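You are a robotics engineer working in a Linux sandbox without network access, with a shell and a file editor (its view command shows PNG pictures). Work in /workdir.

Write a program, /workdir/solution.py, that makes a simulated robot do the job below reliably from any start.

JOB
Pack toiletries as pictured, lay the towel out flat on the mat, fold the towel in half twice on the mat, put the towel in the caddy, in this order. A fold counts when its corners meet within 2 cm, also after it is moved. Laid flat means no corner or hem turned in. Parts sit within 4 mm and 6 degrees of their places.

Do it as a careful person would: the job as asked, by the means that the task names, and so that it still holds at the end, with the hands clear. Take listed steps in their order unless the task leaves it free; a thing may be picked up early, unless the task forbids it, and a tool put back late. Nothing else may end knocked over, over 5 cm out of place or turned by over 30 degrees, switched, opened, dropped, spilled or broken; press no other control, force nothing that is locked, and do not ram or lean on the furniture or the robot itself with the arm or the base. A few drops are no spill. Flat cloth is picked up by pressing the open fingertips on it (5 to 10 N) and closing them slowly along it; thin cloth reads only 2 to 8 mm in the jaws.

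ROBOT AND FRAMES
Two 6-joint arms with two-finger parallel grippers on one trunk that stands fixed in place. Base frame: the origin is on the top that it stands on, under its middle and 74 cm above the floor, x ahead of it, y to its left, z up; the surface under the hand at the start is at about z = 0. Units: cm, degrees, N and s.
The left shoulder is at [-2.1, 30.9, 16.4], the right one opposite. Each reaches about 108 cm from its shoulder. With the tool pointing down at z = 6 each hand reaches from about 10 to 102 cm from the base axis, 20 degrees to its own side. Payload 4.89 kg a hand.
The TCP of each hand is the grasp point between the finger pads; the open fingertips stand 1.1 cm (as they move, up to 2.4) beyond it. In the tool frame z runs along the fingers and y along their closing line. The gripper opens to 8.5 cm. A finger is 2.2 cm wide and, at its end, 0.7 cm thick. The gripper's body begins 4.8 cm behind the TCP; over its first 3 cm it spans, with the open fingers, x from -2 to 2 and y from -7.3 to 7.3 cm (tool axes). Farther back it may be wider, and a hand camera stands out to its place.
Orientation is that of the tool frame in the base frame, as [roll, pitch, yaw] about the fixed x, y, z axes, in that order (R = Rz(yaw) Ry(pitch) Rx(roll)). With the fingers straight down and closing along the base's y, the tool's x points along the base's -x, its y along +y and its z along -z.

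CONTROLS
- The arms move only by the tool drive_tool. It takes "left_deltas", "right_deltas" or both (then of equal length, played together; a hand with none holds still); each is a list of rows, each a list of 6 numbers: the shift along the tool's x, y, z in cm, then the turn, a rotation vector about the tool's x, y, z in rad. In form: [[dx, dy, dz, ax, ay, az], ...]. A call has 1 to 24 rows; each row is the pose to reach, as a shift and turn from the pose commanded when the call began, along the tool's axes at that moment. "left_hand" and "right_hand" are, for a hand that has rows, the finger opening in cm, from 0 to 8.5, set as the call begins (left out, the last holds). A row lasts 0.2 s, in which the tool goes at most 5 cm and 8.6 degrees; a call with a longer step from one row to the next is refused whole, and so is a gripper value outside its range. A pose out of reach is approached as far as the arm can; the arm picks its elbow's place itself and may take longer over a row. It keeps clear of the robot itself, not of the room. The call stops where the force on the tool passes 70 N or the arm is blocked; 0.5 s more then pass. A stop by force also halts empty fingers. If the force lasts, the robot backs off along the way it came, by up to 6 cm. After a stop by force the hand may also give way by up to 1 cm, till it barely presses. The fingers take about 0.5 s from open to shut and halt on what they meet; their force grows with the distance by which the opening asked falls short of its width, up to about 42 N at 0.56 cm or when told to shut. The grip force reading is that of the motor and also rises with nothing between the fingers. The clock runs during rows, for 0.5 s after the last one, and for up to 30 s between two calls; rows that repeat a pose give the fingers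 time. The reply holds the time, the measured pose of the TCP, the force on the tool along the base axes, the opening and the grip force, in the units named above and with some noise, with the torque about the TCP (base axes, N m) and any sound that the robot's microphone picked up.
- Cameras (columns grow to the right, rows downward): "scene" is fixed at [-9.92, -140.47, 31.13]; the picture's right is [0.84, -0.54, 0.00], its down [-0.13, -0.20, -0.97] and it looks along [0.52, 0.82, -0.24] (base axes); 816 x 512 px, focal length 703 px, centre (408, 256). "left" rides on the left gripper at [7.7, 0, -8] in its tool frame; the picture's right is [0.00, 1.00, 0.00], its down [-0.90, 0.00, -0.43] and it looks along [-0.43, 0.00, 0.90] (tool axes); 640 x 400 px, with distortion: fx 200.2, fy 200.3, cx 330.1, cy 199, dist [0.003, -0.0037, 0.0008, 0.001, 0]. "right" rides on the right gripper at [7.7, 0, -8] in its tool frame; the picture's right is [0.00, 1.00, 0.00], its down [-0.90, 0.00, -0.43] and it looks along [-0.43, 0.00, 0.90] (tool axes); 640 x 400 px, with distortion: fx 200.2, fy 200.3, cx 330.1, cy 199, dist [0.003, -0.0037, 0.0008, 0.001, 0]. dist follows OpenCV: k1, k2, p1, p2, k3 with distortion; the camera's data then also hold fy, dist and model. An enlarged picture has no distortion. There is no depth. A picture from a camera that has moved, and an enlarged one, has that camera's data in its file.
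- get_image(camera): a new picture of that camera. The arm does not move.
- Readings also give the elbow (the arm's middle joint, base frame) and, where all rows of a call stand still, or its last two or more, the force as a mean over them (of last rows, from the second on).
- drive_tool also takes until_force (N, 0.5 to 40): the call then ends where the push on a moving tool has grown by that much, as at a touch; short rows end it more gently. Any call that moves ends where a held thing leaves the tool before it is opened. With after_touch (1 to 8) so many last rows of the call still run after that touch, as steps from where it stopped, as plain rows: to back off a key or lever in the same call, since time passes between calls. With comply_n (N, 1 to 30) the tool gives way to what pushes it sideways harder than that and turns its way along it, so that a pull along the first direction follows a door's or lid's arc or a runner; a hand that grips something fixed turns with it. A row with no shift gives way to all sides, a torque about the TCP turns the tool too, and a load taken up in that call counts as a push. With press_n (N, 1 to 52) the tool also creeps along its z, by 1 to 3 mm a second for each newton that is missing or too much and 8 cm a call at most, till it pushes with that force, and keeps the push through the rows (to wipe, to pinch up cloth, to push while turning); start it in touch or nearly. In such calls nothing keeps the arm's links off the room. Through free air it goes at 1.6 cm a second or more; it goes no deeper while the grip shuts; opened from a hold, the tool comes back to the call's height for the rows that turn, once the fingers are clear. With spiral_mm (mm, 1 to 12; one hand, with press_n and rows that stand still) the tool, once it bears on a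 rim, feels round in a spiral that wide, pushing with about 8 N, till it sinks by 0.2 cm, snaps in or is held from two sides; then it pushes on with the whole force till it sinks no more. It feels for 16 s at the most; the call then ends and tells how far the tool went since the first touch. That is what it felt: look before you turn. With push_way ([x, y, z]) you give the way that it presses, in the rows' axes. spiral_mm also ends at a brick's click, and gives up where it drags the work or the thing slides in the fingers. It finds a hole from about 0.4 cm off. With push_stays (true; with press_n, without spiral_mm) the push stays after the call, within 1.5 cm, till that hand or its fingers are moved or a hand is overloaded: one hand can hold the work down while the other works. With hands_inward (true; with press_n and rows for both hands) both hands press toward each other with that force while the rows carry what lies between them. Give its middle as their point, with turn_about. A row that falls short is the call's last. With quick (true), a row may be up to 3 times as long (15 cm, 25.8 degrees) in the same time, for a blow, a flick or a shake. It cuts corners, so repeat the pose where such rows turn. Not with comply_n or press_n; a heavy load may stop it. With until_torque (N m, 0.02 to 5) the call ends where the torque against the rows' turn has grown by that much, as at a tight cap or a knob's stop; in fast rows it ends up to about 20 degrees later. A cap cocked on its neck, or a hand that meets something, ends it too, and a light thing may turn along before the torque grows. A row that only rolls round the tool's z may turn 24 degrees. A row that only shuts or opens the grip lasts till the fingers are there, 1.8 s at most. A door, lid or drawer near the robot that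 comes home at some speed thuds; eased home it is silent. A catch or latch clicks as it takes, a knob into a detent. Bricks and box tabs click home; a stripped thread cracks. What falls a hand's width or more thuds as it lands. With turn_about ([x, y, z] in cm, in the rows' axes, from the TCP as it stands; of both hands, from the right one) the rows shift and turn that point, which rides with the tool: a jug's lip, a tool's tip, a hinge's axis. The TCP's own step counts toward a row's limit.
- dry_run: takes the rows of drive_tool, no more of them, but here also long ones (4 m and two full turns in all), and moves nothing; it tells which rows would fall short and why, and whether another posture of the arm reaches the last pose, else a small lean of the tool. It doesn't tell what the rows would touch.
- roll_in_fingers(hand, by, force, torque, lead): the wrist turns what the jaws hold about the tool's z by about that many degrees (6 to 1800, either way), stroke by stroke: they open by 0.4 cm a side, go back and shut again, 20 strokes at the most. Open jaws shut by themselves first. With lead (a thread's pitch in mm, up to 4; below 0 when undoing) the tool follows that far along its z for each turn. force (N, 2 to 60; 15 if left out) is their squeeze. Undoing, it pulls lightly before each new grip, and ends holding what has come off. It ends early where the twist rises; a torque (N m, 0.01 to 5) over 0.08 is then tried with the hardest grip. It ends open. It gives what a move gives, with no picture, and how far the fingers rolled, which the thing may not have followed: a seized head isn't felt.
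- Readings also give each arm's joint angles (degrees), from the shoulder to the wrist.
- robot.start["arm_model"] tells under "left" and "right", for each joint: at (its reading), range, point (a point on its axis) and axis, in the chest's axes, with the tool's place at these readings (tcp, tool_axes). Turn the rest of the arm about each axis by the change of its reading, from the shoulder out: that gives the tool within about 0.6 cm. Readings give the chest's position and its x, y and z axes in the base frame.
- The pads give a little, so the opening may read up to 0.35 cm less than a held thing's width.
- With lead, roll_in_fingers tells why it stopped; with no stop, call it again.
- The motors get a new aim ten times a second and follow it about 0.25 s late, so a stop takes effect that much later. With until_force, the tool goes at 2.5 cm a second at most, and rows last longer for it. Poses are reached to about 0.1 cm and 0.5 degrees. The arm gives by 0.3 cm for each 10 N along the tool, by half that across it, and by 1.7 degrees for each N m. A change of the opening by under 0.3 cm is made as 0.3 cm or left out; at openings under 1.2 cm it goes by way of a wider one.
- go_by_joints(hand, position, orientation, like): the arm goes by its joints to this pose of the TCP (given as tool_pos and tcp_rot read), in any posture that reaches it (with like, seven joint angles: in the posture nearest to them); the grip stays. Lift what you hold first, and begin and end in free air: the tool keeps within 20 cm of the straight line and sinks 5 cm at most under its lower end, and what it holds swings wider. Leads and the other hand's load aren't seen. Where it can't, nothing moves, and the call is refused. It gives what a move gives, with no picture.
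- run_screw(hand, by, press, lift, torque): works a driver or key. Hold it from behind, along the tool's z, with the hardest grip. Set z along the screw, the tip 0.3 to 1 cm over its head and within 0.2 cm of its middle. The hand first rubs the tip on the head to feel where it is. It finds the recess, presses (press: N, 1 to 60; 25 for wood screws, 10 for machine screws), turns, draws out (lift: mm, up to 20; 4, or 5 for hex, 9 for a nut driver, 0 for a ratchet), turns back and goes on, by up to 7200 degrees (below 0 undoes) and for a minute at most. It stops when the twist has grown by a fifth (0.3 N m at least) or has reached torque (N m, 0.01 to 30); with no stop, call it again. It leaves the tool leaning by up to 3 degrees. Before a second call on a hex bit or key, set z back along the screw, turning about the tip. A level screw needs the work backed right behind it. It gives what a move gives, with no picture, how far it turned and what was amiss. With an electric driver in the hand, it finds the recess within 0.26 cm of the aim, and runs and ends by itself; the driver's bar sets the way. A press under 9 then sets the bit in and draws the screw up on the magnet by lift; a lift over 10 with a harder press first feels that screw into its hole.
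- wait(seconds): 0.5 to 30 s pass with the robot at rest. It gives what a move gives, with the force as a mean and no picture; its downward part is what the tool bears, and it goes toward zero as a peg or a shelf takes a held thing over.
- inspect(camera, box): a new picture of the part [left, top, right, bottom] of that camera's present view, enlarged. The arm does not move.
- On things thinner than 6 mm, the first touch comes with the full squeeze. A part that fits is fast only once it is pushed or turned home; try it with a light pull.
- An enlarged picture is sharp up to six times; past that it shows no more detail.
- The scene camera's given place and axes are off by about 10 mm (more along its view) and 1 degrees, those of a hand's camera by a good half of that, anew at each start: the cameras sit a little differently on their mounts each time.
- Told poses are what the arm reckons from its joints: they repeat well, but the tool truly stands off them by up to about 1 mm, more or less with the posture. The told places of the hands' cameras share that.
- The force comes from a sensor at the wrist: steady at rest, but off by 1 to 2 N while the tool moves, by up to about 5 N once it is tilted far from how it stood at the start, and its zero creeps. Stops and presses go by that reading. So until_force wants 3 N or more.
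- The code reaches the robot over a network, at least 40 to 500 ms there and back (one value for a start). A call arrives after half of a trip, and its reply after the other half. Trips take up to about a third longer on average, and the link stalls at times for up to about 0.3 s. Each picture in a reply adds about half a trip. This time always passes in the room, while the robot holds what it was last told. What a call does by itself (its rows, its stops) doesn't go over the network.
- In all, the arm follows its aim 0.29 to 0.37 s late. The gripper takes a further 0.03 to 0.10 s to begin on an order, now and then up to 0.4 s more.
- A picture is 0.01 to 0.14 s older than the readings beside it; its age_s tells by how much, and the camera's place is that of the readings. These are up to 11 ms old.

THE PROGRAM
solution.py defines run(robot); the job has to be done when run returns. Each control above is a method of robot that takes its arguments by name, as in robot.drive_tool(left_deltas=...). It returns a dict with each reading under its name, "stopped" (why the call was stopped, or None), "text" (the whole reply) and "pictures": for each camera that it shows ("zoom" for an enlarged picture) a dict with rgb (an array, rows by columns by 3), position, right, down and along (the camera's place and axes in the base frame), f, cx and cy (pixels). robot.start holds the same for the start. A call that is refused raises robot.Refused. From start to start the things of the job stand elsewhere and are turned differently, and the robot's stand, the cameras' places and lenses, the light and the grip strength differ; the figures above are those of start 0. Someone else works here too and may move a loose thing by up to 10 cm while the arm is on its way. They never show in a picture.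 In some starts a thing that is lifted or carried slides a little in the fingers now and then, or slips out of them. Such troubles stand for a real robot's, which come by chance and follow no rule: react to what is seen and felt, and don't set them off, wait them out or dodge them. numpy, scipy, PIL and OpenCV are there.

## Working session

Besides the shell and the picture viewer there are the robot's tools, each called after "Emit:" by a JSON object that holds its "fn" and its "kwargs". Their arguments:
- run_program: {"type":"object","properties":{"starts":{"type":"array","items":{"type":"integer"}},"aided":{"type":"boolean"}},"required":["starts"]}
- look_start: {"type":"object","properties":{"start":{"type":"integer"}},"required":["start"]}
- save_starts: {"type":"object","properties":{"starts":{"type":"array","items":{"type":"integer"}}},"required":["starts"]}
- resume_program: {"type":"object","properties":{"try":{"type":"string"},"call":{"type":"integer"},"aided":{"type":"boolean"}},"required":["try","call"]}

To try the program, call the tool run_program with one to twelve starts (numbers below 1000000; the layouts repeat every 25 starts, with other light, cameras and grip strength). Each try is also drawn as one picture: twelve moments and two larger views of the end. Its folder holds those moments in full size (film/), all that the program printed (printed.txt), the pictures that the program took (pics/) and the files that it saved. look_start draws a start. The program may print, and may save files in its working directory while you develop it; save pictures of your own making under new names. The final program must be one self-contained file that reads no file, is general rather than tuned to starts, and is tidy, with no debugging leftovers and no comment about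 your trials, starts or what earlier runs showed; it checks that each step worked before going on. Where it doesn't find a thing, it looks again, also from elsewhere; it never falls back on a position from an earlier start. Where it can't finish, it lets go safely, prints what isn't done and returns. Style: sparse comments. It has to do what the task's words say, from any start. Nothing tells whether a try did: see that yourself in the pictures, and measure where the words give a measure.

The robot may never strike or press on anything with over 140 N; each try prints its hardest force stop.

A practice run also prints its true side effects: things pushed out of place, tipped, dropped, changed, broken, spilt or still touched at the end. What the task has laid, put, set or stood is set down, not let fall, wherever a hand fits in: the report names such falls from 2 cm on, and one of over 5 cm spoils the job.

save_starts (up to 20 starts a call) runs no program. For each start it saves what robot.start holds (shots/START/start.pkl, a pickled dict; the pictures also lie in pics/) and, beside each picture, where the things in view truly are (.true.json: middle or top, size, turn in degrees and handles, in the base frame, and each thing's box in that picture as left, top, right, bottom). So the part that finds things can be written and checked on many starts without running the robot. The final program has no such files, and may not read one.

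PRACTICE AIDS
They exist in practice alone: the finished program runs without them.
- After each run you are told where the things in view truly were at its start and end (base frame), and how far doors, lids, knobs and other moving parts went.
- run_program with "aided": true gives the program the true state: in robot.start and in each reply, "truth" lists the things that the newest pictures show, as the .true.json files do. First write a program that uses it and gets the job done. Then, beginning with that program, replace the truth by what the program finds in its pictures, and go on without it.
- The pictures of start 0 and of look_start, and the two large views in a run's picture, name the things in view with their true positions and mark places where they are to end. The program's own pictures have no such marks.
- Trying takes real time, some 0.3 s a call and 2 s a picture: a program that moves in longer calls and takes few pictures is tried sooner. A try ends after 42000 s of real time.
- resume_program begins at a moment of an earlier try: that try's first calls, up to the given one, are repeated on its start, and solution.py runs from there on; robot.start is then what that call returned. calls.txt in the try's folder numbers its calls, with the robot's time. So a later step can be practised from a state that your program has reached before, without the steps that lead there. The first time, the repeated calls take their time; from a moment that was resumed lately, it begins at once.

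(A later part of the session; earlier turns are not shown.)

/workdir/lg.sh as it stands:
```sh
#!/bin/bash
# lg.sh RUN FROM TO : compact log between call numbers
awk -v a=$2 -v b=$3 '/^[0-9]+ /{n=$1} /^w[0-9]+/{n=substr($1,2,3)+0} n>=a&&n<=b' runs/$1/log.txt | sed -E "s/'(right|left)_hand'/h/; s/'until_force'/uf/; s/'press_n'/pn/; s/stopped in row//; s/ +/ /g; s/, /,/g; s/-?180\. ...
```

Emit:
{"fn": "run_program", "kwargs": {"starts": [2,19,3,20,4,8,9,12,14,16,22,24], "aided": true}}

```text
start 2: the program ran to its end; ended at 444 s after 217 calls; force stops 0; side effects: none; picture: runs/052_start2/film.png
truly, at the start (base frame, cm): caddy middle [32.4, -62.6, 1.6], turned -88.0 degrees; soap dish middle [29.8, -39.4, 1.3], turned -90.0 degrees; pink soap middle [38.3, -39.4, 1.6], turned -85.0 degrees; travel shampoo middle [44.3, -47.5, 5.1], turned 0.0 degrees; soap dish lid middle [46.6, -39.4, 1.5], turned -90.0 degrees; shampoo cap middle [33.3, -47.5, 1.3], turned 90.0 degrees; towel middle [38.0, 10.5, 0.4], its own corners [[29.3, 35.7, 0.7], [20.0, -7.4, 0.4], [46.8, -14.0, 0.4], [54.9, 29.1, 1.0]], 100% lying open; mat top [38.5, -3.0, 0.2], turned -90.0 degrees; caddy top [27.7, -62.7, 0.4], turned -88.0 degrees
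truly, at the end (base frame, cm): caddy middle [32.4, -62.7, 1.6], turned -88.0 degrees; soap dish middle [45.1, -58.5, 1.3], turned -88.0 degrees; pink soap middle [45.1, -58.7, 2.0], turned -88.0 degrees; travel shampoo middle [45.4, -68.1, 5.1], turned -88.0 degrees; soap dish lid middle [45.1, -58.5, 2.6], turned -88.0 degrees; shampoo cap middle [45.4, -68.1, 9.5], turned 110.0 degrees; towel middle [29.0, -63.0, 1.8], its own corners [[20.4, -55.9, 3.2], [21.6, -57.2, 0.7], [18.8, -56.2, 1.9], [18.8, -56.8, 2.4]], 26% lying open; mat top [38.5, -3.0, 0.2], turned -90.0 degrees; caddy top [27.7, -62.9, 0.4], turned -88.0 degrees; emergency lantern middle [47.3, 46.4, 7.5], turned -90.0 degrees; white toiletry tray middle [38.3, -41.9, 0.6], turned -90.0 degrees; mosquito trap middle [46.3, 34.9, 6.8], turned -85.0 degrees; green lead middle [32.0, 43.8, 0.2]; yellow lead middle [22.5, 40.3, 0.2]; caddy leaflet middle [64.6, -52.0, 13.3], turned -90.0 degrees; charging chart middle [63.8, 69.0, 18.7], turned -90.0 degrees
truly, parts that move: light switch rocker turns from -7 (shut) to 7 (open) degrees: 7 at the start, 7 to 7 on the way, 7 at the end

start 19: the program ran to its end; ended at 244 s after 114 calls; force stops 0; side effects: travel shampoo cap on the floor; picture: runs/052_start19/film.png
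truly, at the start (base frame, cm): caddy middle [36.5, -37.1, 1.6], turned -92.0 degrees; soap dish middle [22.2, -14.2, 1.3], turned -87.0 degrees; pink soap middle [30.7, -13.8, 1.6], turned -82.0 degrees; travel shampoo middle [37.1, -21.6, 5.1], turned 3.0 degrees; soap dish lid middle [39.0, -13.4, 1.5], turned -87.0 degrees; shampoo cap middle [26.1, -22.1, 1.3], turned 93.0 degrees; towel middle [37.0, 34.7, 0.5], its own corners [[17.9, 53.5, 0.3], [27.9, 11.3, 0.4], [54.9, 16.2, 0.4], [44.6, 54.8, 2.0]], 100% lying open; mat top [38.5, 22.0, 0.2], turned -90.0 degrees; caddy top [31.8, -36.9, 0.4], turned -92.0 degrees; caddy leaflet middle [64.6, -27.0, 13.3], turned -90.0 degrees; white toiletry tray middle [30.8, -16.3, 0.6], turned -87.0 degrees; mosquito trap middle [47.0, 59.5, 6.8], turned -90.0 degrees
truly, at the end (base frame, cm): caddy middle [36.6, -37.1, 1.6], turned -92.0 degrees; soap dish middle [49.4, -33.8, 1.3], turned -92.0 degrees; travel shampoo middle [49.1, -43.3, 5.1], turned -93.0 degrees; soap dish lid middle [49.4, -33.8, 2.6], turned -92.0 degrees; towel middle [37.0, 34.7, 0.5], its own corners [[17.9, 53.5, 0.3], [27.9, 11.3, 0.4], [54.9, 16.2, 0.4], [44.6, 54.8, 2.0]], 100% lying open; caddy top [31.9, -36.9, 0.4], turned -92.0 degrees; white toiletry tray middle [30.8, -16.3, 0.6], turned -87.0 degrees; mosquito trap middle [47.0, 59.5, 6.8], turned -90.0 degrees; caddy leaflet middle [64.6, -27.0, 13.3], turned -90.0 degrees; emergency lantern middle [47.3, 71.4, 7.5], turned -90.0 degrees; green lead middle [32.0, 68.8, 0.2]; yellow lead middle [22.5, 65.3, 0.2]

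start 3: the program ran to its end; ended at 397 s after 200 calls; force stops 0; side effects: none; picture: runs/052_start3/film.png
truly, at the start (base frame, cm): caddy middle [36.1, -41.2, 1.6], turned -90.0 degrees; soap dish middle [32.0, -18.7, 1.3], turned -90.0 degrees; pink soap middle [40.5, -18.7, 1.6], turned -85.0 degrees; travel shampoo middle [46.5, -26.8, 5.1], turned 0.0 degrees; soap dish lid middle [48.8, -18.7, 1.5], turned -90.0 degrees; shampoo cap middle [35.5, -26.8, 1.3], turned 90.0 degrees; towel middle [37.9, 29.8, 0.4], its own corners [[21.7, 51.1, 1.0], [26.3, 7.3, 0.4], [53.8, 9.3, 0.4], [48.1, 50.4, 0.3]], 100% lying open; mat top [38.5, 17.0, 0.2], turned -90.0 degrees; caddy top [31.4, -41.2, 0.4], turned -90.0 degrees; caddy leaflet middle [64.6, -32.0, 13.3], turned -90.0 degrees; white toiletry tray middle [40.5, -21.2, 0.6], turned -90.0 degrees
truly, at the end (base frame, cm): caddy middle [36.2, -41.3, 1.6], turned -90.0 degrees; soap dish middle [48.9, -37.4, 1.3], turned -90.0 degrees; pink soap middle [49.0, -37.6, 2.0], turned -89.0 degrees; travel shampoo middle [48.9, -47.0, 5.1], turned -90.0 degrees; soap dish lid middle [48.9, -37.4, 2.6], turned -90.0 degrees; shampoo cap middle [48.9, -47.0, 9.5], turned 80.0 degrees; towel middle [30.0, -40.7, 1.7], its own corners [[19.9, -35.8, 2.3], [19.2, -36.7, 0.7], [19.2, -36.2, 1.3], [19.2, -36.2, 1.8]], 26% lying open; mat top [38.5, 17.0, 0.2], turned -90.0 degrees; caddy top [31.5, -41.3, 0.4], turned -90.0 degrees; white toiletry tray middle [40.5, -21.2, 0.6], turned -90.0 degrees; emergency lantern middle [47.3, 66.4, 7.5], turned -90.0 degrees; mosquito trap middle [46.6, 55.2, 6.8], turned -94.0 degrees; wifi router middle [48.1, 77.8, 7.3], turned -90.0 degrees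; green lead middle [32.0, 63.8, 0.2]; green small plug middle [34.2, 78.5, 0.5], turned 0.0 degrees; caddy leaflet middle [64.6, -32.0, 13.3], turned -90.0 degrees

start 20: the program ran to its end; ended at 425 s after 205 calls; force stops 0; side effects: none; picture: runs/052_start20/film.png
truly, at the start (base frame, cm): caddy middle [26.9, -92.2, 1.6], turned -95.0 degrees; soap dish middle [31.5, -68.5, 1.3], turned -90.0 degrees; pink soap middle [40.0, -68.5, 1.6], turned -85.0 degrees; travel shampoo middle [46.0, -76.6, 5.1], turned 0.0 degrees; soap dish lid middle [48.3, -68.5, 1.5], turned -90.0 degrees; shampoo cap middle [35.0, -76.6, 1.3], turned 90.0 degrees; towel middle [32.4, -21.6, 0.4], its own corners [[18.9, 1.6, 0.6], [17.9, -42.5, 0.4], [45.4, -44.2, 0.4], [46.3, -0.2, 0.3]], 100% lying open; mat top [38.5, -33.0, 0.2], turned -90.0 degrees; caddy top [22.2, -91.8, 0.4], turned -95.0 degrees; mosquito trap middle [47.0, 4.5, 6.8], turned -90.0 degrees; emergency lantern middle [47.3, 16.4, 7.5], turned -90.0 degrees; green lead middle [32.0, 13.8, 0.2]; yellow lead middle [22.5, 10.3, 0.2]; white toiletry tray middle [40.0, -71.0, 0.6], turned -90.0 degrees
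truly, at the end (base frame, cm): caddy middle [26.9, -92.3, 1.6], turned -95.0 degrees; soap dish middle [39.8, -89.7, 1.3], turned -95.0 degrees; pink soap middle [39.9, -89.8, 2.0], turned -96.0 degrees; travel shampoo middle [39.0, -99.3, 5.1], turned -95.0 degrees; soap dish lid middle [39.8, -89.7, 2.6], turned -95.0 degrees; shampoo cap middle [39.0, -99.3, 9.5], turned 85.0 degrees; towel middle [20.9, -91.5, 1.8], its own corners [[13.1, -84.0, 2.3], [10.8, -84.9, 0.7], [11.3, -84.2, 1.3], [11.9, -84.3, 1.8]], 26% lying open; mat top [38.5, -33.0, 0.2], turned -90.0 degrees; caddy top [22.2, -91.9, 0.4], turned -95.0 degrees; white toiletry tray middle [40.0, -71.0, 0.6], turned -90.0 degrees; charging chart middle [63.9, 39.0, 18.7], turned -90.0 degrees; battery pack middle [47.1, 61.2, 6.9], turned -90.0 degrees; wifi router middle [48.1, 27.8, 7.3], turned -90.0 degrees; green small plug middle [34.2, 28.5, 0.5], turned 0.0 degrees; green wide plug middle [29.8, 28.7, 0.5], turned 0.0 degrees; yellow small plug middle [24.7, 24.2, 0.6], turned 0.0 degrees

start 4: the program ran to its end; ended at 427 s after 199 calls; force stops 0; side effects: none; picture: runs/052_start4/film.png
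truly, at the start (base frame, cm): caddy middle [35.3, -51.2, 1.6], turned -92.0 degrees; soap dish middle [31.5, -28.5, 1.3], turned -90.0 degrees; pink soap middle [40.0, -28.5, 1.6], turned -85.0 degrees; travel shampoo middle [46.0, -36.6, 5.1], turned 0.0 degrees; soap dish lid middle [48.3, -28.5, 1.5], turned -90.0 degrees; shampoo cap middle [35.0, -36.6, 1.3], turned 90.0 degrees; towel middle [33.2, 20.2, 0.4], its own corners [[20.4, 43.8, 0.5], [18.2, -0.3, 0.4], [45.7, -2.5, 0.4], [47.0, 40.6, 0.1]], 100% lying open; mat top [38.5, 7.0, 0.2], turned -90.0 degrees; caddy top [30.6, -51.0, 0.4], turned -92.0 degrees; caddy leaflet middle [64.6, -42.0, 13.3], turned -90.0 degrees; white toiletry tray middle [40.0, -31.0, 0.6], turned -90.0 degrees
truly, at the end (base frame, cm): caddy middle [35.3, -51.3, 1.6], turned -92.0 degrees; soap dish middle [48.1, -47.9, 1.3], turned -92.0 degrees; pink soap middle [48.1, -48.1, 2.0], turned -92.0 degrees; travel shampoo middle [46.0, -36.6, 5.1], turned 0.0 degrees; soap dish lid middle [48.1, -47.9, 2.6], turned -92.0 degrees; shampoo cap middle [35.0, -36.6, 1.3], turned 90.0 degrees; towel middle [33.2, 20.2, 0.4], its own corners [[20.4, 43.8, 0.5], [18.2, -0.3, 0.4], [45.7, -2.5, 0.4], [47.0, 40.6, 0.1]], 100% lying open; mat top [38.5, 7.0, 0.2], turned -90.0 degrees; caddy top [30.6, -51.1, 0.4], turned -92.0 degrees; white toiletry tray middle [40.0, -31.0, 0.6], turned -90.0 degrees; caddy leaflet middle [64.6, -42.0, 13.3], turned -90.0 degrees; emergency lantern middle [47.3, 56.4, 7.5], turned -90.0 degrees; mosquito trap middle [46.8, 44.6, 6.9], turned -91.0 degrees; green lead middle [32.0, 53.8, 0.2]; charging chart middle [63.8, 79.0, 18.7], turned -90.0 degrees

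start 8: the program ran to its end; ended at 543 s after 232 calls; force stops 0; side effects: none; picture: runs/052_start8/film.png
truly, at the start (base frame, cm): caddy middle [31.1, -61.9, 1.6], turned -94.0 degrees; soap dish middle [31.5, -38.5, 1.3], turned -90.0 degrees; pink soap middle [40.0, -38.5, 1.6], turned -85.0 degrees; travel shampoo middle [46.0, -46.6, 5.1], turned 0.0 degrees; soap dish lid middle [48.3, -38.5, 1.5], turned -90.0 degrees; shampoo cap middle [35.0, -46.6, 1.3], turned 90.0 degrees; towel middle [37.8, 10.8, 0.5], its own corners [[23.0, 33.2, 1.0], [25.0, -10.7, 0.4], [52.3, -10.6, 0.4], [48.9, 29.9, 1.5]], 99% lying open; mat top [38.5, -3.0, 0.2], turned -90.0 degrees; caddy top [26.4, -61.5, 0.4], turned -94.0 degrees; mosquito trap middle [47.0, 34.5, 6.8], turned -90.0 degrees
truly, at the end (base frame, cm): caddy middle [31.2, -62.0, 1.6], turned -94.0 degrees; soap dish middle [44.1, -59.2, 1.3], turned -94.0 degrees; pink soap middle [44.0, -59.1, 2.0], turned -94.0 degrees; travel shampoo middle [43.4, -68.7, 5.1], turned -95.0 degrees; soap dish lid middle [44.1, -59.2, 2.6], turned -94.0 degrees; shampoo cap middle [43.4, -68.7, 9.5], turned 86.0 degrees; towel middle [26.7, -61.8, 1.6], its own corners [[18.2, -54.8, 2.5], [16.1, -55.3, 0.7], [16.7, -54.9, 1.5], [16.7, -55.3, 2.1]], 27% lying open; mat top [38.5, -3.0, 0.2], turned -90.0 degrees; caddy top [26.5, -61.6, 0.4], turned -94.0 degrees; emergency lantern middle [47.3, 46.4, 7.5], turned -90.0 degrees; white toiletry tray middle [40.0, -41.0, 0.6], turned -90.0 degrees; wifi router middle [48.1, 57.8, 7.3], turned -90.0 degrees; mosquito trap middle [47.0, 34.5, 6.8], turned -90.0 degrees; green lead middle [32.0, 43.8, 0.2]; yellow lead middle [22.5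, 40.3, 0.2]; charging chart middle [63.8, 69.0, 18.7], turned -90.0 degrees

start 9: the program ran to its end; ended at 570 s after 225 calls; force stops 0; side effects: none; picture: runs/052_start9/film.png
truly, at the start (base frame, cm): caddy middle [33.4, -92.8, 1.6], turned -93.0 degrees; soap dish middle [28.5, -68.5, 1.3], turned -91.0 degrees; pink soap middle [37.0, -68.7, 1.6], turned -86.0 degrees; travel shampoo middle [42.8, -76.9, 5.1], turned -1.0 degrees; soap dish lid middle [45.3, -68.9, 1.5], turned -91.0 degrees; shampoo cap middle [31.8, -76.7, 1.3], turned 89.0 degrees; towel middle [42.1, -21.4, 0.4], its own corners [[27.9, 1.2, 0.3], [28.6, -43.0, 0.4], [56.2, -43.2, 0.4], [54.9, 0.8, 0.8]], 100% lying open; mat top [38.5, -33.0, 0.2], turned -90.0 degrees; caddy top [28.7, -92.5, 0.4], turned -93.0 degrees; mosquito trap middle [46.7, 4.7, 6.8], turned -93.0 degrees; emergency lantern middle [47.3, 16.4, 7.5], turned -90.0 degrees; green lead middle [32.0, 13.8, 0.2]; wifi router middle [48.1, 27.8, 7.3], turned -90.0 degrees; white toiletry tray middle [37.0, -71.2, 0.6], turned -91.0 degrees; green small plug middle [34.2, 28.5, 0.5], turned 0.0 degrees; green wide plug middle [29.8, 28.7, 0.5], turned 0.0 degrees
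truly, at the end (base frame, cm): caddy middle [33.4, -92.9, 1.6], turned -93.0 degrees; soap dish middle [46.3, -89.8, 1.3], turned -93.0 degrees; travel shampoo middle [45.8, -99.4, 5.1], turned -93.0 degrees; soap dish lid middle [46.3, -89.8, 2.6], turned -93.0 degrees; shampoo cap middle [45.8, -99.4, 9.5], turned 86.0 degrees; towel middle [29.2, -92.9, 1.6], its own corners [[21.5, -84.3, 2.3], [19.4, -85.8, 0.7], [19.6, -85.4, 1.4], [19.7, -85.7, 1.9]], 27% lying open; mat top [38.5, -33.0, 0.2], turned -90.0 degrees; caddy top [28.7, -92.6, 0.4], turned -93.0 degrees; white toiletry tray middle [37.0, -71.2, 0.6], turned -91.0 degrees; charging chart middle [63.9, 39.0, 18.7], turned -90.0 degrees; battery pack middle [47.1, 61.2, 6.9], turned -90.0 degrees; wifi router middle [48.1, 27.8, 7.3], turned -90.0 degrees; green small plug middle [34.2, 28.5, 0.5], turned 0.0 degrees; green wide plug middle [29.8, 28.7, 0.5], turned 0.0 degrees; caddy leaflet middle [64.3, -81.9, 13.3], turned -90.0 degrees; emergency lantern middle [47.3, 16.4, 7.5], turned -90.0 degrees

start 12: the program ran to its end; ended at 595 s after 246 calls; force stops 0; side effects: none; picture: runs/052_start12/film.png
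truly, at the start (base frame, cm): caddy middle [36.4, -41.8, 1.6], turned -88.0 degrees; soap dish middle [30.2, -18.6, 1.3], turned -90.0 degrees; pink soap middle [38.7, -18.6, 1.6], turned -85.0 degrees; travel shampoo middle [44.7, -26.7, 5.1], turned 0.0 degrees; soap dish lid middle [47.0, -18.6, 1.5], turned -90.0 degrees; shampoo cap middle [33.7, -26.7, 1.3], turned 90.0 degrees; towel middle [33.6, 30.9, 0.4], its own corners [[20.7, 54.5, 0.3], [18.6, 10.4, 0.4], [46.0, 8.0, 0.4], [47.7, 51.7, 0.2]], 100% lying open; mat top [38.5, 17.0, 0.2], turned -90.0 degrees; caddy top [31.7, -42.0, 0.4], turned -88.0 degrees; caddy leaflet middle [64.6, -32.0, 13.3], turned -90.0 degrees; white toiletry tray middle [38.7, -21.1, 0.6], turned -90.0 degrees
truly, at the end (base frame, cm): caddy middle [36.4, -41.9, 1.6], turned -88.0 degrees; soap dish middle [49.0, -37.6, 1.3], turned -88.0 degrees; pink soap middle [49.0, -37.5, 2.0], turned -88.0 degrees; travel shampoo middle [49.4, -47.1, 5.1], turned -88.0 degrees; soap dish lid middle [49.0, -37.6, 2.6], turned -88.0 degrees; shampoo cap middle [49.4, -47.1, 9.5], turned 92.0 degrees; towel middle [35.2, 9.7, 1.4], its own corners [[29.0, -0.1, 2.2], [28.9, -0.3, 0.4], [28.9, -1.0, 1.0], [29.3, -1.2, 1.6]], 28% lying open; mat top [38.5, 17.0, 0.2], turned -90.0 degrees; caddy top [31.7, -42.1, 0.4], turned -88.0 degrees; white toiletry tray middle [38.7, -21.1, 0.6], turned -90.0 degrees; caddy leaflet middle [64.6, -32.0, 13.3], turned -90.0 degrees

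start 14: the program ran to its end; ended at 516 s after 211 calls; force stops 0; side effects: none; picture: runs/052_start14/film.png
truly, at the start (base frame, cm): caddy middle [33.2, -91.1, 1.6], turned -89.0 degrees; soap dish middle [31.5, -68.5, 1.3], turned -90.0 degrees; pink soap middle [40.0, -68.5, 1.6], turned -85.0 degrees; travel shampoo middle [46.0, -76.6, 5.1], turned 0.0 degrees; soap dish lid middle [48.3, -68.5, 1.5], turned -90.0 degrees; shampoo cap middle [35.0, -76.6, 1.3], turned 90.0 degrees; towel middle [33.8, -19.8, 0.4], its own corners [[23.7, 5.0, 0.8], [16.6, -38.5, 0.3], [43.6, -44.0, 0.4], [50.4, -0.5, 0.3]], 100% lying open; mat top [38.5, -33.0, 0.2], turned -90.0 degrees; caddy top [28.5, -91.2, 0.4], turned -89.0 degrees; mosquito trap middle [47.0, 4.5, 6.8], turned -90.0 degrees; emergency lantern middle [47.3, 16.4, 7.5], turned -90.0 degrees; green lead middle [32.0, 13.8, 0.2]; white toiletry tray middle [40.0, -71.0, 0.6], turned -90.0 degrees; yellow lead middle [22.5, 10.3, 0.2]; wifi router middle [48.1, 27.8, 7.3], turned -90.0 degrees
truly, at the end (base frame, cm): caddy middle [33.3, -91.3, 1.6], turned -89.0 degrees; soap dish middle [45.9, -87.2, 1.3], turned -89.0 degrees; pink soap middle [45.9, -87.4, 2.0], turned -89.0 degrees; travel shampoo middle [46.1, -96.8, 5.1], turned -89.0 degrees; soap dish lid middle [45.9, -87.2, 2.6], turned -89.0 degrees; shampoo cap middle [46.1, -96.8, 9.5], turned 83.0 degrees; towel middle [29.5, -91.9, 1.6], its own corners [[23.7, -82.6, 2.8], [20.3, -84.8, 0.9], [20.2, -84.1, 1.5], [19.4, -84.4, 2.0]], 27% lying open; mat top [38.5, -33.0, 0.2], turned -90.0 degrees; caddy top [28.6, -91.4, 0.4], turned -89.0 degrees; white toiletry tray middle [40.0, -71.0, 0.6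], turned -90.0 degrees; charging chart middle [63.9, 39.0, 18.7], turned -90.0 degrees; battery pack middle [47.1, 61.2, 6.9], turned -90.0 degrees; wifi router middle [48.1, 27.8, 7.3], turned -90.0 degrees; green small plug middle [34.2, 28.5, 0.5], turned 0.0 degrees; green wide plug middle [29.8, 28.7, 0.5], turned 0.0 degrees; caddy leaflet middle [64.9, -82.5, 13.3], turned -90.0 degrees

start 16: the program ran to its end; ended at 402 s after 191 calls; force stops 0; side effects: none; picture: runs/052_start16/film.png
truly, at the start (base frame, cm): caddy middle [36.0, -41.6, 1.6], turned -90.0 degrees; soap dish middle [31.5, -18.5, 1.3], turned -90.0 degrees; pink soap middle [40.0, -18.5, 1.6], turned -85.0 degrees; travel shampoo middle [46.0, -26.6, 5.1], turned 0.0 degrees; soap dish lid middle [48.3, -18.5, 1.5], turned -90.0 degrees; shampoo cap middle [35.0, -26.6, 1.3], turned 90.0 degrees; towel middle [38.5, 29.1, 0.4], its own corners [[26.7, 53.2, 0.3], [22.6, 9.3, 0.4], [50.0, 5.8, 0.4], [53.2, 49.7, 0.9]], 100% lying open; mat top [38.5, 17.0, 0.2], turned -90.0 degrees; caddy top [31.3, -41.6, 0.4], turned -90.0 degrees; caddy leaflet middle [64.6, -32.0, 13.3], turned -90.0 degrees; white toiletry tray middle [40.0, -21.0, 0.6], turned -90.0 degrees; mosquito trap middle [47.0, 54.5, 6.8], turned -90.0 degrees
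truly, at the end (base frame, cm): caddy middle [36.1, -41.7, 1.6], turned -91.0 degrees; soap dish middle [48.9, -38.0, 1.3], turned -91.0 degrees; pink soap middle [48.9, -38.1, 2.0], turned -90.0 degrees; travel shampoo middle [48.9, -47.6, 5.1], turned -91.0 degrees; soap dish lid middle [48.9, -38.0, 2.6], turned -91.0 degrees; shampoo cap middle [48.9, -47.6, 9.5], turned 89.0 degrees; towel middle [33.2, -42.1, 1.7], its own corners [[26.0, -33.2, 2.4], [23.8, -35.3, 0.7], [23.1, -35.0, 1.3], [23.5, -35.3, 1.9]], 26% lying open; mat top [38.5, 17.0, 0.2], turned -90.0 degrees; caddy top [31.4, -41.7, 0.4], turned -91.0 degrees; emergency lantern middle [47.3, 66.4, 7.5], turned -90.0 degrees; white toiletry tray middle [40.0, -21.0, 0.6], turned -90.0 degrees; mosquito trap middle [47.0, 54.5, 6.8], turned -90.0 degrees; green lead middle [32.0, 63.8, 0.2]; caddy leaflet middle [64.6, -32.0, 13.3], turned -90.0 degrees; yellow lead middle [22.5, 60.3, 0.2]; charging chart middle [63.9, 89.0, 18.7], turned -90.0 degrees

start 22: the program ran to its end; ended at 411 s after 199 calls; force stops 0; side effects: none; picture: runs/052_start22/film.png
truly, at the start (base frame, cm): caddy middle [33.6, -51.5, 1.6], turned -89.0 degrees; soap dish middle [27.7, -28.7, 1.3], turned -88.0 degrees; pink soap middle [36.2, -28.4, 1.6], turned -83.0 degrees; travel shampoo middle [42.4, -36.4, 5.1], turned 2.0 degrees; soap dish lid middle [44.5, -28.2, 1.5], turned -88.0 degrees; shampoo cap middle [31.4, -36.7, 1.3], turned 92.0 degrees; towel middle [37.8, 19.6, 0.4], its own corners [[24.6, 42.9, 0.8], [23.2, -1.1, 0.4], [50.7, -3.1, 0.4], [50.7, 39.8, 1.3]], 100% lying open; mat top [38.5, 7.0, 0.2], turned -90.0 degrees; caddy top [28.9, -51.6, 0.4],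 turned -89.0 degrees; caddy leaflet middle [64.6, -42.0, 13.3], turned -90.0 degrees; white toiletry tray middle [36.3, -30.9, 0.6], turned -88.0 degrees; mosquito trap middle [46.9, 44.6, 6.8], turned -91.0 degrees
truly, at the end (base frame, cm): caddy middle [33.6, -51.6, 1.6], turned -89.0 degrees; soap dish middle [46.2, -47.5, 1.3], turned -89.0 degrees; travel shampoo middle [46.4, -57.1, 5.1], turned -89.0 degrees; soap dish lid middle [46.2, -47.5, 2.6], turned -89.0 degrees; shampoo cap middle [46.4, -57.1, 9.5], turned 93.0 degrees; towel middle [30.8, -51.9, 1.6], its own corners [[20.7, -46.5, 2.5], [20.2, -47.0, 0.8], [20.1, -46.3, 1.4], [19.5, -46.8, 2.0]], 25% lying open; caddy top [28.9, -51.7, 0.4], turned -89.0 degrees; white toiletry tray middle [36.3, -30.9, 0.6], turned -88.0 degrees; emergency lantern middle [47.3, 56.4, 7.5], turned -90.0 degrees; mosquito trap middle [46.9, 44.6, 6.8], turned -91.0 degrees; wifi router middle [48.1, 67.8, 7.3], turned -90.0 degrees; green lead middle [32.0, 53.8, 0.2]; green small plug middle [34.2, 68.5, 0.5], turned 0.0 degrees; caddy leaflet middle [64.6, -42.0, 13.3], turned -90.0 degrees; charging chart middle [63.9, 79.0, 18.7], turned -90.0 degrees

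start 24: the program ran to its end; ended at 410 s after 194 calls; force stops 1, the hardest at 70 N; side effects: none; picture: runs/052_start24/film.png
truly, at the start (base frame, cm): caddy middle [34.4, -61.9, 1.6], turned -93.0 degrees; soap dish middle [29.7, -38.5, 1.3], turned -90.0 degrees; pink soap middle [38.2, -38.5, 1.6], turned -85.0 degrees; travel shampoo middle [44.3, -46.5, 5.1], turned 0.0 degrees; soap dish lid middle [46.5, -38.4, 1.5], turned -90.0 degrees; shampoo cap middle [33.3, -46.6, 1.3], turned 90.0 degrees; towel middle [37.8, 11.1, 0.5], its own corners [[23.9, 33.9, 0.9], [24.3, -10.3, 0.4], [51.9, -10.5, 0.4], [49.6, 30.0, 0.4]], 100% lying open; mat top [38.5, -3.0, 0.2], turned -90.0 degrees; caddy top [29.7, -61.7, 0.4], turned -93.0 degrees; white toiletry tray middle [38.2, -41.0, 0.6], turned -90.0 degrees
truly, at the end (base frame, cm): caddy middle [34.4, -61.9, 1.6], turned -93.0 degrees; soap dish middle [24.4, -40.7, 1.3], turned -87.0 degrees; pink soap middle [35.7, -38.4, 1.6], turned -84.0 degrees; travel shampoo middle [41.4, -46.4, 5.1], turned 2.0 degrees; soap dish lid middle [42.7, -38.2, 1.5], turned -87.0 degrees; shampoo cap middle [30.3, -46.6, 1.3], turned 92.0 degrees; towel middle [37.8, 11.1, 0.5], its own corners [[23.9, 33.9, 0.9], [24.3, -10.3, 0.4], [51.9, -10.5, 0.4], [49.6, 30.0, 0.4]], 100% lying open; mat top [38.5, -3.0, 0.2], turned -90.0 degrees; caddy top [29.7, -61.7, 0.4], turned -93.0 degrees; white toiletry tray middle [33.9, -40.9, 0.6], turned -88.0 degrees; emergency lantern middle [47.3, 46.4, 7.5], turned -90.0 degrees; wifi router middle [48.1, 57.8, 7.3], turned -90.0 degrees; charging chart middle [63.8, 69.0, 18.7], turned -90.0 degrees; caddy leaflet middle [64.6, -52.0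, 13.3], turned -90.0 degrees; mosquito trap middle [46.6, 35.1, 6.9], turned -93.0 degrees; green lead middle [32.0, 43.8, 0.2]
```

```bash
cd /workdir; python3 s2.py 052 | cut -c1-900; ./lg.sh 052_start4 56 76 200
```

```text
2: STOP@21 # SETBACK carry:expect(arrived) # SETBACK pack:raise Setback f f p0.41 p0.44 @179 once (-0.6 -1.3)(0.0 -0.7) p0.92 @197 twice (0.0 0.5)(-0.1 -0.7)(0.1 -0.4) =1.2 t3.4 p1.56 dz6.2 @216 END (-1.3 -1.2)(-1.0 -2.8)(-0.4 -2.8) =3.0 t4.7
3: # SETBACK pick:expect(apart(pose, self.poses[part]) < 0.5 and sig f f p0.45 p0.47 @164 once (-0.5 -1.5)(-0.1 -0.7) p0.88 @180 twice (-0.6 0.0)(-0.1 -0.8)(-0.5 -0.9) =1.0 t3.4 p1.85 dz3.5 @199 END (-0.9 0.7)(-0.5 0.0)(-0.5 0.0) =1.1 t3.7
4: # SETBACK pick:expect(apart(pose, self.poses[part]) < 0.5 and sig # SETBACK pick:expect(apart(pose, self.poses[part]) < 0.5 and sig # SETBACK pick:expect(apart(pose, self.poses[part]) < 0.5 and sig # SETBACK pick:expect(apart(pose, self.poses[part]) < 0.5 and sig # SETBACK pick:expect(apart(pose, self.poses[part]) < 0.5 and sig # SETBACK pick:expect(apart(pose, self.poses[part]) < 0.5 and sig # SETBACK pick:expect(apart(pose, self.poses[part]) < 0.5 and sig # SETBACK pick:expect(apart(pose, self.poses[part]) < 0.5 and sig # SETBACK pick:expect(apart(pose, self.poses[part]) < 0.5 and sig # SETBACK pick:expect(apart(pose, self.poses[part]) < 0.5 and sig # SETBACK pick:expect(apart(pose, self.poses[part]) < 0.5 and sig # SETBACK pick:expect(apart(pose, self.poses[part]) < 0.5 and sig # SETBACK pick:expect(apart(pose, self.poses[part]) < 0.5 and sig # SETBACK pick:expect(apart(pose, self.
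8: f f p0.4 p0.44 @150 once (5.2 -1.7)(0.0 -0.4) @158 once (4.8 -1.8)(0.0 -0.4) @166 once (5.3 -1.2)(0.0 -0.5) @176 once (5.3 -1.6)(-0.1 -0.4) . @192 once (-0.5 -2.0)(-0.1 -0.4) p0.77 @212 twice (-0.5 0.8)(-0.1 -0.4)(-0.5 -0.4) =1.3 t3.2 p1.65 dz5.1 @231 END (-0.5 2.1)(-0.4 0.6)(-0.0 0.6) =2.2 t3.8
9: STOP@21 # SETBACK carry:expect(arrived) # SETBACK pack:raise Setback f f f p0.44 p0.44 @187 once (-0.2 -1.6)(-0.1 -0.8) p0.84 @205 twice (-0.9 0.5)(-0.1 -0.8)(-0.2 -0.5) =1.5 t3.5 p1.68 dz5.5 @224 END (-1.5 2.1)(-0.4 0.2)(-0.1 0.3) =2.6 t3.5
12: f f p0.51 p0.48 @155 once (-0.6 -1.3)(0.0 -0.7) p0.83 @171 twice (0.1 0.2)(0.0 -0.7)(0.4 -0.9) =1.1 t3.4 . . . . . . . . . . # UNFINISHED the towel would not lie as it should
14: # SETBACK pick:expect(apart(pose, self.poses[part]) < 0.5 and sig f f f p0.4 p0.48 @173 once (-0.2 -1.1)(-0.7 -0.3) p0.84 @191 twice (-1.2 1.1)(-0.7 -0.3)(-0.6 -0.8) =2.0 t3.8 p1.72 dz4.1 @210 END (-2.2 3.4)(-0.7 -0.1)(-0.4 -0.9) =4.7 t4.0
16: f f p0.61 p0.68 @155 once (-0.7 -2.0)(0.1 -1.1) p1.12 @171 twice (0.0 -0.5)(0.1 -1.2)(0.0 -0.9) =1.2 t3.4 p1.6 dz3.4 @190 END (-2.1 2.2)(-0.3 -0.7)(-0.0 -0.3) =3.4 t4.3
19: STOP@101 # SETBACK carry:expect(arrived) # UNFINISHED the shampoo cap was not found
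20: f f f p0.4 p0.47 @169 once (-0.5 -1.0)(-0.5 -0.3) p1.05 @185 twice (-0.4 1.1)(-0.4 -0.3)(-0.5 0.1) =1.4 t3.6 p1.71 dz6.1 @204 END (-0.9 2.3)(-0.7 0.5)(-0.6 1.1) =2.5 t3.8
22: # SETBACK pick:expect(apart(pose, self.poses[part]) < 0.5 and sig f f p0.48 p0.44 @163 once (-0.3 -1.2)(-0.2 -0.7) p0.84 @179 twice (-0.5 -0.1)(-0.2 -0.7)(0.0 -1.4) =1.4 t3.7 p1.64 dz3.9 @198 END (-0.5 0.5)(-0.7 -0.1)(-0.2 -0.7) =1.2 t3.6
24: STOP@21 # SETBACK carry:expect(arrived) # SETBACK grip:raise Setback STOP@42 # SETBACK place:expect(arm.reading("grip_force") > 8) # SETBACK grip:raise Setback # SETBACK grip:raise Setback # SETBACK grip:raise Setback # SETBACK grip:raise Setback # SETBACK grip:raise Setback # SETBACK grip:raise Setback # SETBACK grip:raise Setback # SETBACK grip:raise Setback # SETBACK grip:raise Setback # SETBACK grip:raise Setback # SETBACK grip:raise Setback # SETBACK grip:raise Setback # SETBACK grip:raise Setback # UNFINISHED the soap dish would not go into its place
56 grip r t=124.9 p=[48.23,-28.41,3.11] r=[90.2] F=[-0.5,0.3,0.1] o=5.84 g=21.3 {h: 5.2} 
57 carry r t=130.7 p=[36.93,-47.27,7.1] r=[87.5] F=[-0.9,-0.3,-0.6] o=5.84 g=21.0 
 = soap dish lid [36.9,-47.4,5.4] -92.0 0
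58 carry r t=132.3 p=[38.08,-47.29,7.05] r=[87.5] F=[-1.0,0.0,0.2] o=5.84 g=21.4 
 = soap dish lid [38.1,-47.4,5.4] -92.0 0
w059_place_r
 # slid [0. 0. 0.] [ 35.23 -51.23 0. -2.19]
60 place r t=135.6 p=[48.05,-47.9,7.29] r=[87.5] F=[-0.8,0.4,-0.4] o=5.84 g=21.5 
 = soap dish lid [48.1,-48.0,5.6] -92.0 0
61 place r t=138.8 p=[48.1,-47.87,4.73] r=[88.0] F=[-0.4,0.8,1.3] o=5.84 g=21.8 {uf: 5} STOP row 11 (right hand): touch 
 = soap dish lid [48.1,-48.0,3.1] -92.0 0
62 place r t=141.0 p=[48.12,-47.85,4.35] r=[88.0] F=[-1.5,2.6,9.1] o=5.84 g=21.6 {pn: 12} 
 = caddy [35.3,-51.3,1.6] -92.0 0
 = soap dish [48.2,-47.9,1.2] -92.0 0
 = pink soap [48.1,-48.1,2.0] -92.0 0
 = soap dish lid [48.1,-47.9,2.7] -92.0 0
 # press [0.03 0. 0.17]
63 place r t=143.2 p=[48.13,-47.84,4.37] r=[88.0] F=[-0.8,1.4,0.2] o=6.8 g=0.1 {h: 6.7} 
 = soap dish [48.2,-47.9,1.3] -92.0 0
 = soap dish lid [48.2,-47.9,2.7] -92.0 0
64 rise r t=144.8 p=[48.06,-47.86,7.62] r=[88.0] F=[-0.8,0.0,-0.5] o=6.8 g=0.0 
65 press_home r t=146.7 p=[48.06,-47.86,7.61] r=[88.0] F=[-0.9,-0.4,-0.7] o=0.0 g=28.5 {h: 0.0} 
66 press_home r t=149.4 p=[48.1,-47.86,6.11] r=[88.0] F=[-0.9,0.1,1.3] o=0.0 g=25.9 {uf: 5} STOP row 9 (right hand): touch 
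 # top [0.02 0.01 0.21]
67 press_home r t=151.2 p=[48.16,-47.87,6.02] r=[87.9] F=[-1.6,2.0,18.7] o=0.0 g=26.1 {pn: 20} 
 = soap dish [48.2,-47.9,1.2] -92.0 0
 = pink soap [48.2,-48.1,2.0] -92.0 0
 # push [ 0.08 -0. 0.12]
68 press_home r t=153.0 p=[48.18,-47.86,5.88] r=[87.9] F=[-8.8,3.5,36.2] o=0.0 g=26.2 {pn: 35} ['heard: snap']
 = soap dish lid [48.2,-47.9,2.6] -92.0 0
 # push [ 0.1 0.01 -0.02]
69 rise r t=154.6 p=[48.08,-47.87,8.63] r=[88.0] F=[-1.2,0.3,0.0] o=0.0 g=28.4 
 = soap dish [48.1,-47.9,1.3] -92.0 0
 = pink soap [48.1,-48.1,2.0] -92.0 0
 = soap dish lid [48.1,-47.9,2.6] -92.0 0
70 look_down_on r t=156.8 p=[48.09,-53.63,14.44] r=[180.0,-0.2,90.0] F=[-1.0,0.2,-0.5] o=0.0 g=28.0 
w071_look_down_on_r
 # seated dish lid [ 0.01 -0. 0. ] [0. 0. 0.11] 0.98 0.44 [ 35.23 -51.13 0. -2.38]
72 look_down_on r t=159.8 p=[45.32,-43.15,14.53] r=[89.9] F=[-0.6,0.5,-0.3] o=0.0 g=28.1 
w073_look_down_on_r
74 look_down_on r t=162.6 p=[39.27,-35.62,14.5] r=[89.9] F=[-0.6,-0.1,0.2] o=0.0 g=27.8 
w075_look_down_on_r
 # upright shampoo [ 45.95 -36.55 0.5 179.67] 1.29
 # other [ 47.06 -37.57 0.62 179.24] 11.87 1.17
76 pick r t=169.1 p=[46.01,-36.49,14.48] r=[179.6] F=[0.1,-0.5,0.4] o=4.4 g=0.0 {h: 4.4} 
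```

```bash
cd /workdir && ./lg.sh 052_start24 11 45 190 | grep -v "= \(towel\|mosq\|emerg\|charg\|caddy leaf\)"; echo; ./lg.sh 052_start19 88 106 190 | grep -v "= \(towel\|mosq\|emerg\|charg\|caddy leaf\)"
```

```text
w011_find_caddy_r
 # calibrated 0.21 [ 34.36 -61.95 0. 176.66]
 # hollow soap dish 0.21
 # hollow soap dish 7.37
 # hollow dish lid 0.24
 # hollow dish lid 7.80
 # hollow soap dish 6.76
 # hollow soap dish 0.22
 # hollow dish lid 6.98
 # hollow dish lid 0.22
12 look_down_on r t=32.3 p=[30.93,-44.18,14.5] r=[89.9] F=[0.7,-0.3,0.0] o=8.53 g=0.1 ['head pan,tilt: [-18.5,61.3]']
w013_look_down_on_r
14 look_down_on r t=35.4 p=[36.62,-37.15,14.55] r=[90.4] F=[0.0,-0.6,0.8] o=8.53 g=0.1 ['head pan,tilt: [-18.5,61.3]']
w015_look_down_on_r
 # upright soap dish [ 29.71 -38.5 0.46 90.39] 0.37
 # hollow soap dish 6.77
 # hollow soap dish 6.77
16 pick r t=38.8 p=[29.94,-38.42,14.49] r=[-174.0,0.9,90.5] F=[0.6,-0.1,0.0] o=6.79 g=0.0 {h: 6.8} ['head pan,tilt: [-18.5,61.3]']
17 pick r t=43.7 p=[29.96,-38.5,5.48] r=[-174.0,0.9,90.5] F=[-0.4,-0.3,0.4] o=6.79 g=0.0 {uf: 8} ['head pan,tilt: [-18.5,61.3]']
w018_pick_r
 # close [ 29.72 -38.54 0.47 90.32] [[0.59 0.98] [0.23 0.98] [0.5 0.97]]
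19 grip r t=46.7 p=[29.96,-38.49,3.67] r=[-174.0,0.9,90.0] F=[0.6,0.2,0.2] o=6.79 g=0.1 {uf: 6} ['head pan,tilt: [-18.5,61.3]']
20 grip r t=49.2 p=[29.98,-38.52,3.86] r=[-174.5,0.9,90.1] F=[-0.2,0.7,7.2] o=5.19 g=31.3 {h: 4.5} ['head pan,tilt: [-18.5,61.3]']
 = soap dish [29.8,-38.6,1.3] -90.0 2
21 carry r t=51.7 p=[31.48,-43.44,7.69] r=[-169.5,1.5,89.1] F=[0.0,-0.1,0.0] o=4.52 g=0.0 STOP row 8 (right hand): the held thing left the tool; the commanded pose is now the measured one ['
 = soap dish [30.1,-40.9,1.3] -94.0 0
 # SETBACK carry:expect(arrived)
22 rise r t=53.9 p=[31.44,-43.41,14.52] r=[-169.5,1.6,89.2] F=[0.1,0.0,-0.7] o=4.52 g=0.0 ['head pan,tilt: [-18.5,61.3]']
23 look_down_on r t=56.0 p=[31.06,-49.2,14.49] r=[89.9] F=[0.3,0.2,0.4] o=4.52 g=0.0 ['head pan,tilt: [-18.5,61.3]']
w024_look_down_on_r
25 look_down_on r t=59.0 p=[37.05,-39.64,14.52] r=[89.9] F=[-0.3,-0.8,-0.4] o=4.52 g=0.0 ['head pan,tilt: [-18.5,61.3]']
w026_look_down_on_r
 # upright soap dish [ 30.09 -40.9 0.42 86.43] 0.31
 # hollow soap dish 6.67
27 pick r t=62.2 p=[30.3,-40.89,14.49] r=[-174.5,0.5,86.4] F=[0.0,0.0,0.1] o=6.84 g=0.0 {h: 6.8} ['head pan,tilt: [-18.5,61.3]']
28 pick r t=67.2 p=[30.24,-40.9,5.46] r=[-174.5,0.5,86.4] F=[0.4,-0.2,0.5] o=6.79 g=0.2 {uf: 8} ['head pan,tilt: [-18.5,61.3]']
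w029_pick_r
 # close [ 30.1 -40.93 0.46 86.46] [[0.51 0.98] [0.26 0.97] [0.48 0.98]]
30 grip r t=70.0 p=[30.28,-40.94,3.67] r=[-174.0,0.7,86.8] F=[0.2,0.4,0.1] o=6.79 g=0.2 {uf: 6} ['head pan,tilt: [-18.5,61.3]']
31 grip r t=71.8 p=[30.36,-40.96,3.9] r=[-174.1,0.7,86.8] F=[0.7,-0.2,8.5] o=4.55 g=1.0 {h: 4.5} ['head pan,tilt: [-18.5,61.3]']
 = soap dish [29.6,-40.8,1.2] -93.0 0
32 grip r t=74.2 p=[30.35,-40.96,3.94] r=[-174.0,0.7,86.8] F=[0.2,-0.1,0.5] o=7.71 g=0.0 {h: 7.7} ['head pan,tilt: [-18.5,61.3]']
 = soap dish [29.6,-40.8,1.3] -93.0 0
 # SETBACK grip:raise Setback
33 rise r t=76.7 p=[30.24,-40.89,14.17] r=[-174.0,0.7,86.8] F=[-0.7,-0.4,-0.7] o=7.71 g=0.0 ['head pan,tilt: [-18.5,61.3]']
34 look_down_on r t=78.8 p=[31.0,-46.66,14.49] r=[180.0,0.3,90.1] F=[0.0,-0.4,-0.5] o=7.71 g=0.0 ['head pan,tilt: [-18.5,61.3]']
w035_look_down_on_r
36 look_down_on r t=81.8 p=[36.48,-39.53,14.59] r=[179.8,-0.2,90.0] F=[0.2,-0.8,0.0] o=7.71 g=0.0 ['head pan,tilt: [-18.5,61.3]']
w037_look_down_on_r
 # upright soap dish [ 29.53 -40.83 0.46 86.79] 0.25
 # hollow soap dish 6.64
38 pick r t=85.1 p=[29.82,-40.77,14.48] r=[-172.4,0.6,86.7] F=[0.0,0.7,0.2] o=6.84 g=0.1 {h: 6.8} ['head pan,tilt: [-18.5,61.3]']
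39 pick r t=90.1 p=[29.78,-40.85,5.55] r=[-172.8,0.7,86.7] F=[0.2,-0.1,0.4] o=6.84 g=0.1 {uf: 8} ['head pan,tilt: [-18.5,61.3]']
w040_pick_r
 # close [ 29.53 -40.84 0.49 86.86] [[0.32 0.97] [0.28 0.98] [0.67 0.97]]
41 grip r t=93.0 p=[29.81,-40.88,3.58] r=[-172.9,0.7,87.2] F=[0.2,-0.4,0.6] o=6.84 g=0.1 {uf: 6} ['head pan,tilt: [-18.5,61.3]']
42 grip r t=94.3 p=[29.87,-40.85,3.68] r=[-172.9,0.9,87.3] F=[-0.2,0.8,0.9] o=5.51 g=0.0 {h: 4.5} STOP row 1 (right hand): the force on the tool passed its limit at 70 N (the readings are fr
 = soap dish [28.6,-40.6,1.3] -90.0 0
43 carry r t=99.4 p=[37.59,-58.33,7.68] r=[-172.7,0.9,86.8] F=[-0.3,-0.4,-0.5] o=5.51 g=0.0 ['head pan,tilt: [-18.5,61.3]','stops so far: 1,the hardest at 70 N']
w044_place_r
 # slid [0. 0. 0.] [ 34.35 -62.17 0. -3.41]
45 place r t=102.9 p=[47.72,-59.14,7.81] r=[-173.1,0.6,86.7] F=[0.2,0.1,-0.1] o=5.51 g=0.1 ['head pan,tilt: [-18.5,61.3]','stops so far: 1,the hardest at 70 N']

88 place r t=190.2 p=[49.07,-43.3,8.79] r=[-179.7,-0.1,87.4] F=[1.3,0.2,0.2] o=3.6 g=0.0 {h: 3.6} 
 = travel shampoo [49.1,-43.3,5.1] -93.0 0
89 rise r t=191.9 p=[49.02,-43.26,13.83] r=[-179.7,0.0,87.4] F=[1.1,0.6,0.0] o=3.64 g=0.1 
90 look_down_on r t=193.8 p=[48.99,-49.03,14.46] r=[-179.7,-0.1,89.8] F=[0.7,0.4,-0.3] o=3.64 g=0.0 
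w091_look_down_on_r
 # seated shampoo [0.07 0.08 0. ] [ 0. 0. -0.48] 0.98 0.37 [ 36.57 -37.02 0. -2.48]
92 look_down_on r t=197.6 p=[30.93,-27.83,14.39] r=[179.7,-0.1,89.8] F=[0.9,-0.1,1.2] o=3.6 g=0.0 
w093_look_down_on_r
94 look_down_on r t=200.0 p=[33.0,-20.79,14.52] r=[-179.9,0.2,90.3] F=[0.3,0.4,0.4] o=3.6 g=0.2 
w095_look_down_on_r
 # upright shampoo cap [ 25.99 -22.13 0.24 -95.17] 0.85
 # other [ 25.89 -22.18 0.32 10.25] 9.63 0.41
 # hollow shampoo cap 0.23
96 pick r t=203.3 p=[26.05,-22.08,14.41] r=[89.8] F=[1.4,0.7,-0.1] o=4.2 g=0.1 {h: 4.2} 
97 pick r t=208.0 p=[25.92,-22.19,5.68] r=[90.2] F=[0.7,0.8,0.7] o=4.2 g=0.1 {uf: 8} 
w098_pick_r
 # close [ 26.07 -22.08 0.36 -95.84] [[0.85 0.85] [0.64 0.83] [0.24 0.91]]
99 grip r t=210.7 p=[26.08,-22.01,3.05] r=[90.2] F=[0.5,0.2,0.3] o=4.2 g=0.1 {uf: 6} 
100 grip r t=212.9 p=[26.09,-22.01,3.06] r=[-179.9,-0.4,90.2] F=[0.7,1.0,1.1] o=2.6 g=28.2 {h: 1.9} 
101 carry r t=218.3 p=[38.97,-42.83,13.76] r=[87.4] F=[1.1,0.4,-0.9] o=1.92 g=0.0 STOP row 24 (right hand): the held thing left the tool; the commanded pose is now the measured one ['heard: 
 = shampoo cap [47.6,-80.0,-71.1] 58.0 98
 # SETBACK carry:expect(arrived)
102 rise r t=219.6 p=[38.97,-42.82,14.78] r=[87.4] F=[0.6,0.7,-0.7] o=1.92 g=0.0 ['heard: thud,thud,thud']
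 = shampoo cap [63.1,-144.1,-72.7] 88.0 90
103 look_down_on r t=221.5 p=[38.91,-48.65,14.44] r=[90.0] F=[0.7,0.8,0.1] o=1.92 g=0.1 
 = shampoo cap [61.2,-189.3,-72.7] -73.0 91
 = shampoo cap [61.0,-188.8,-72.7] -64.0 90
w104_look_down_on_r
105 whereabouts r t=225.1 p=[38.05,-30.93,25.96] r=[89.9] F=[0.9,-0.4,0.0] o=8.52 g=0.1 {h: 8.5} 
 = shampoo cap [60.9,-188.6,-72.7] -64.0 90
w106_whereabouts_r
```

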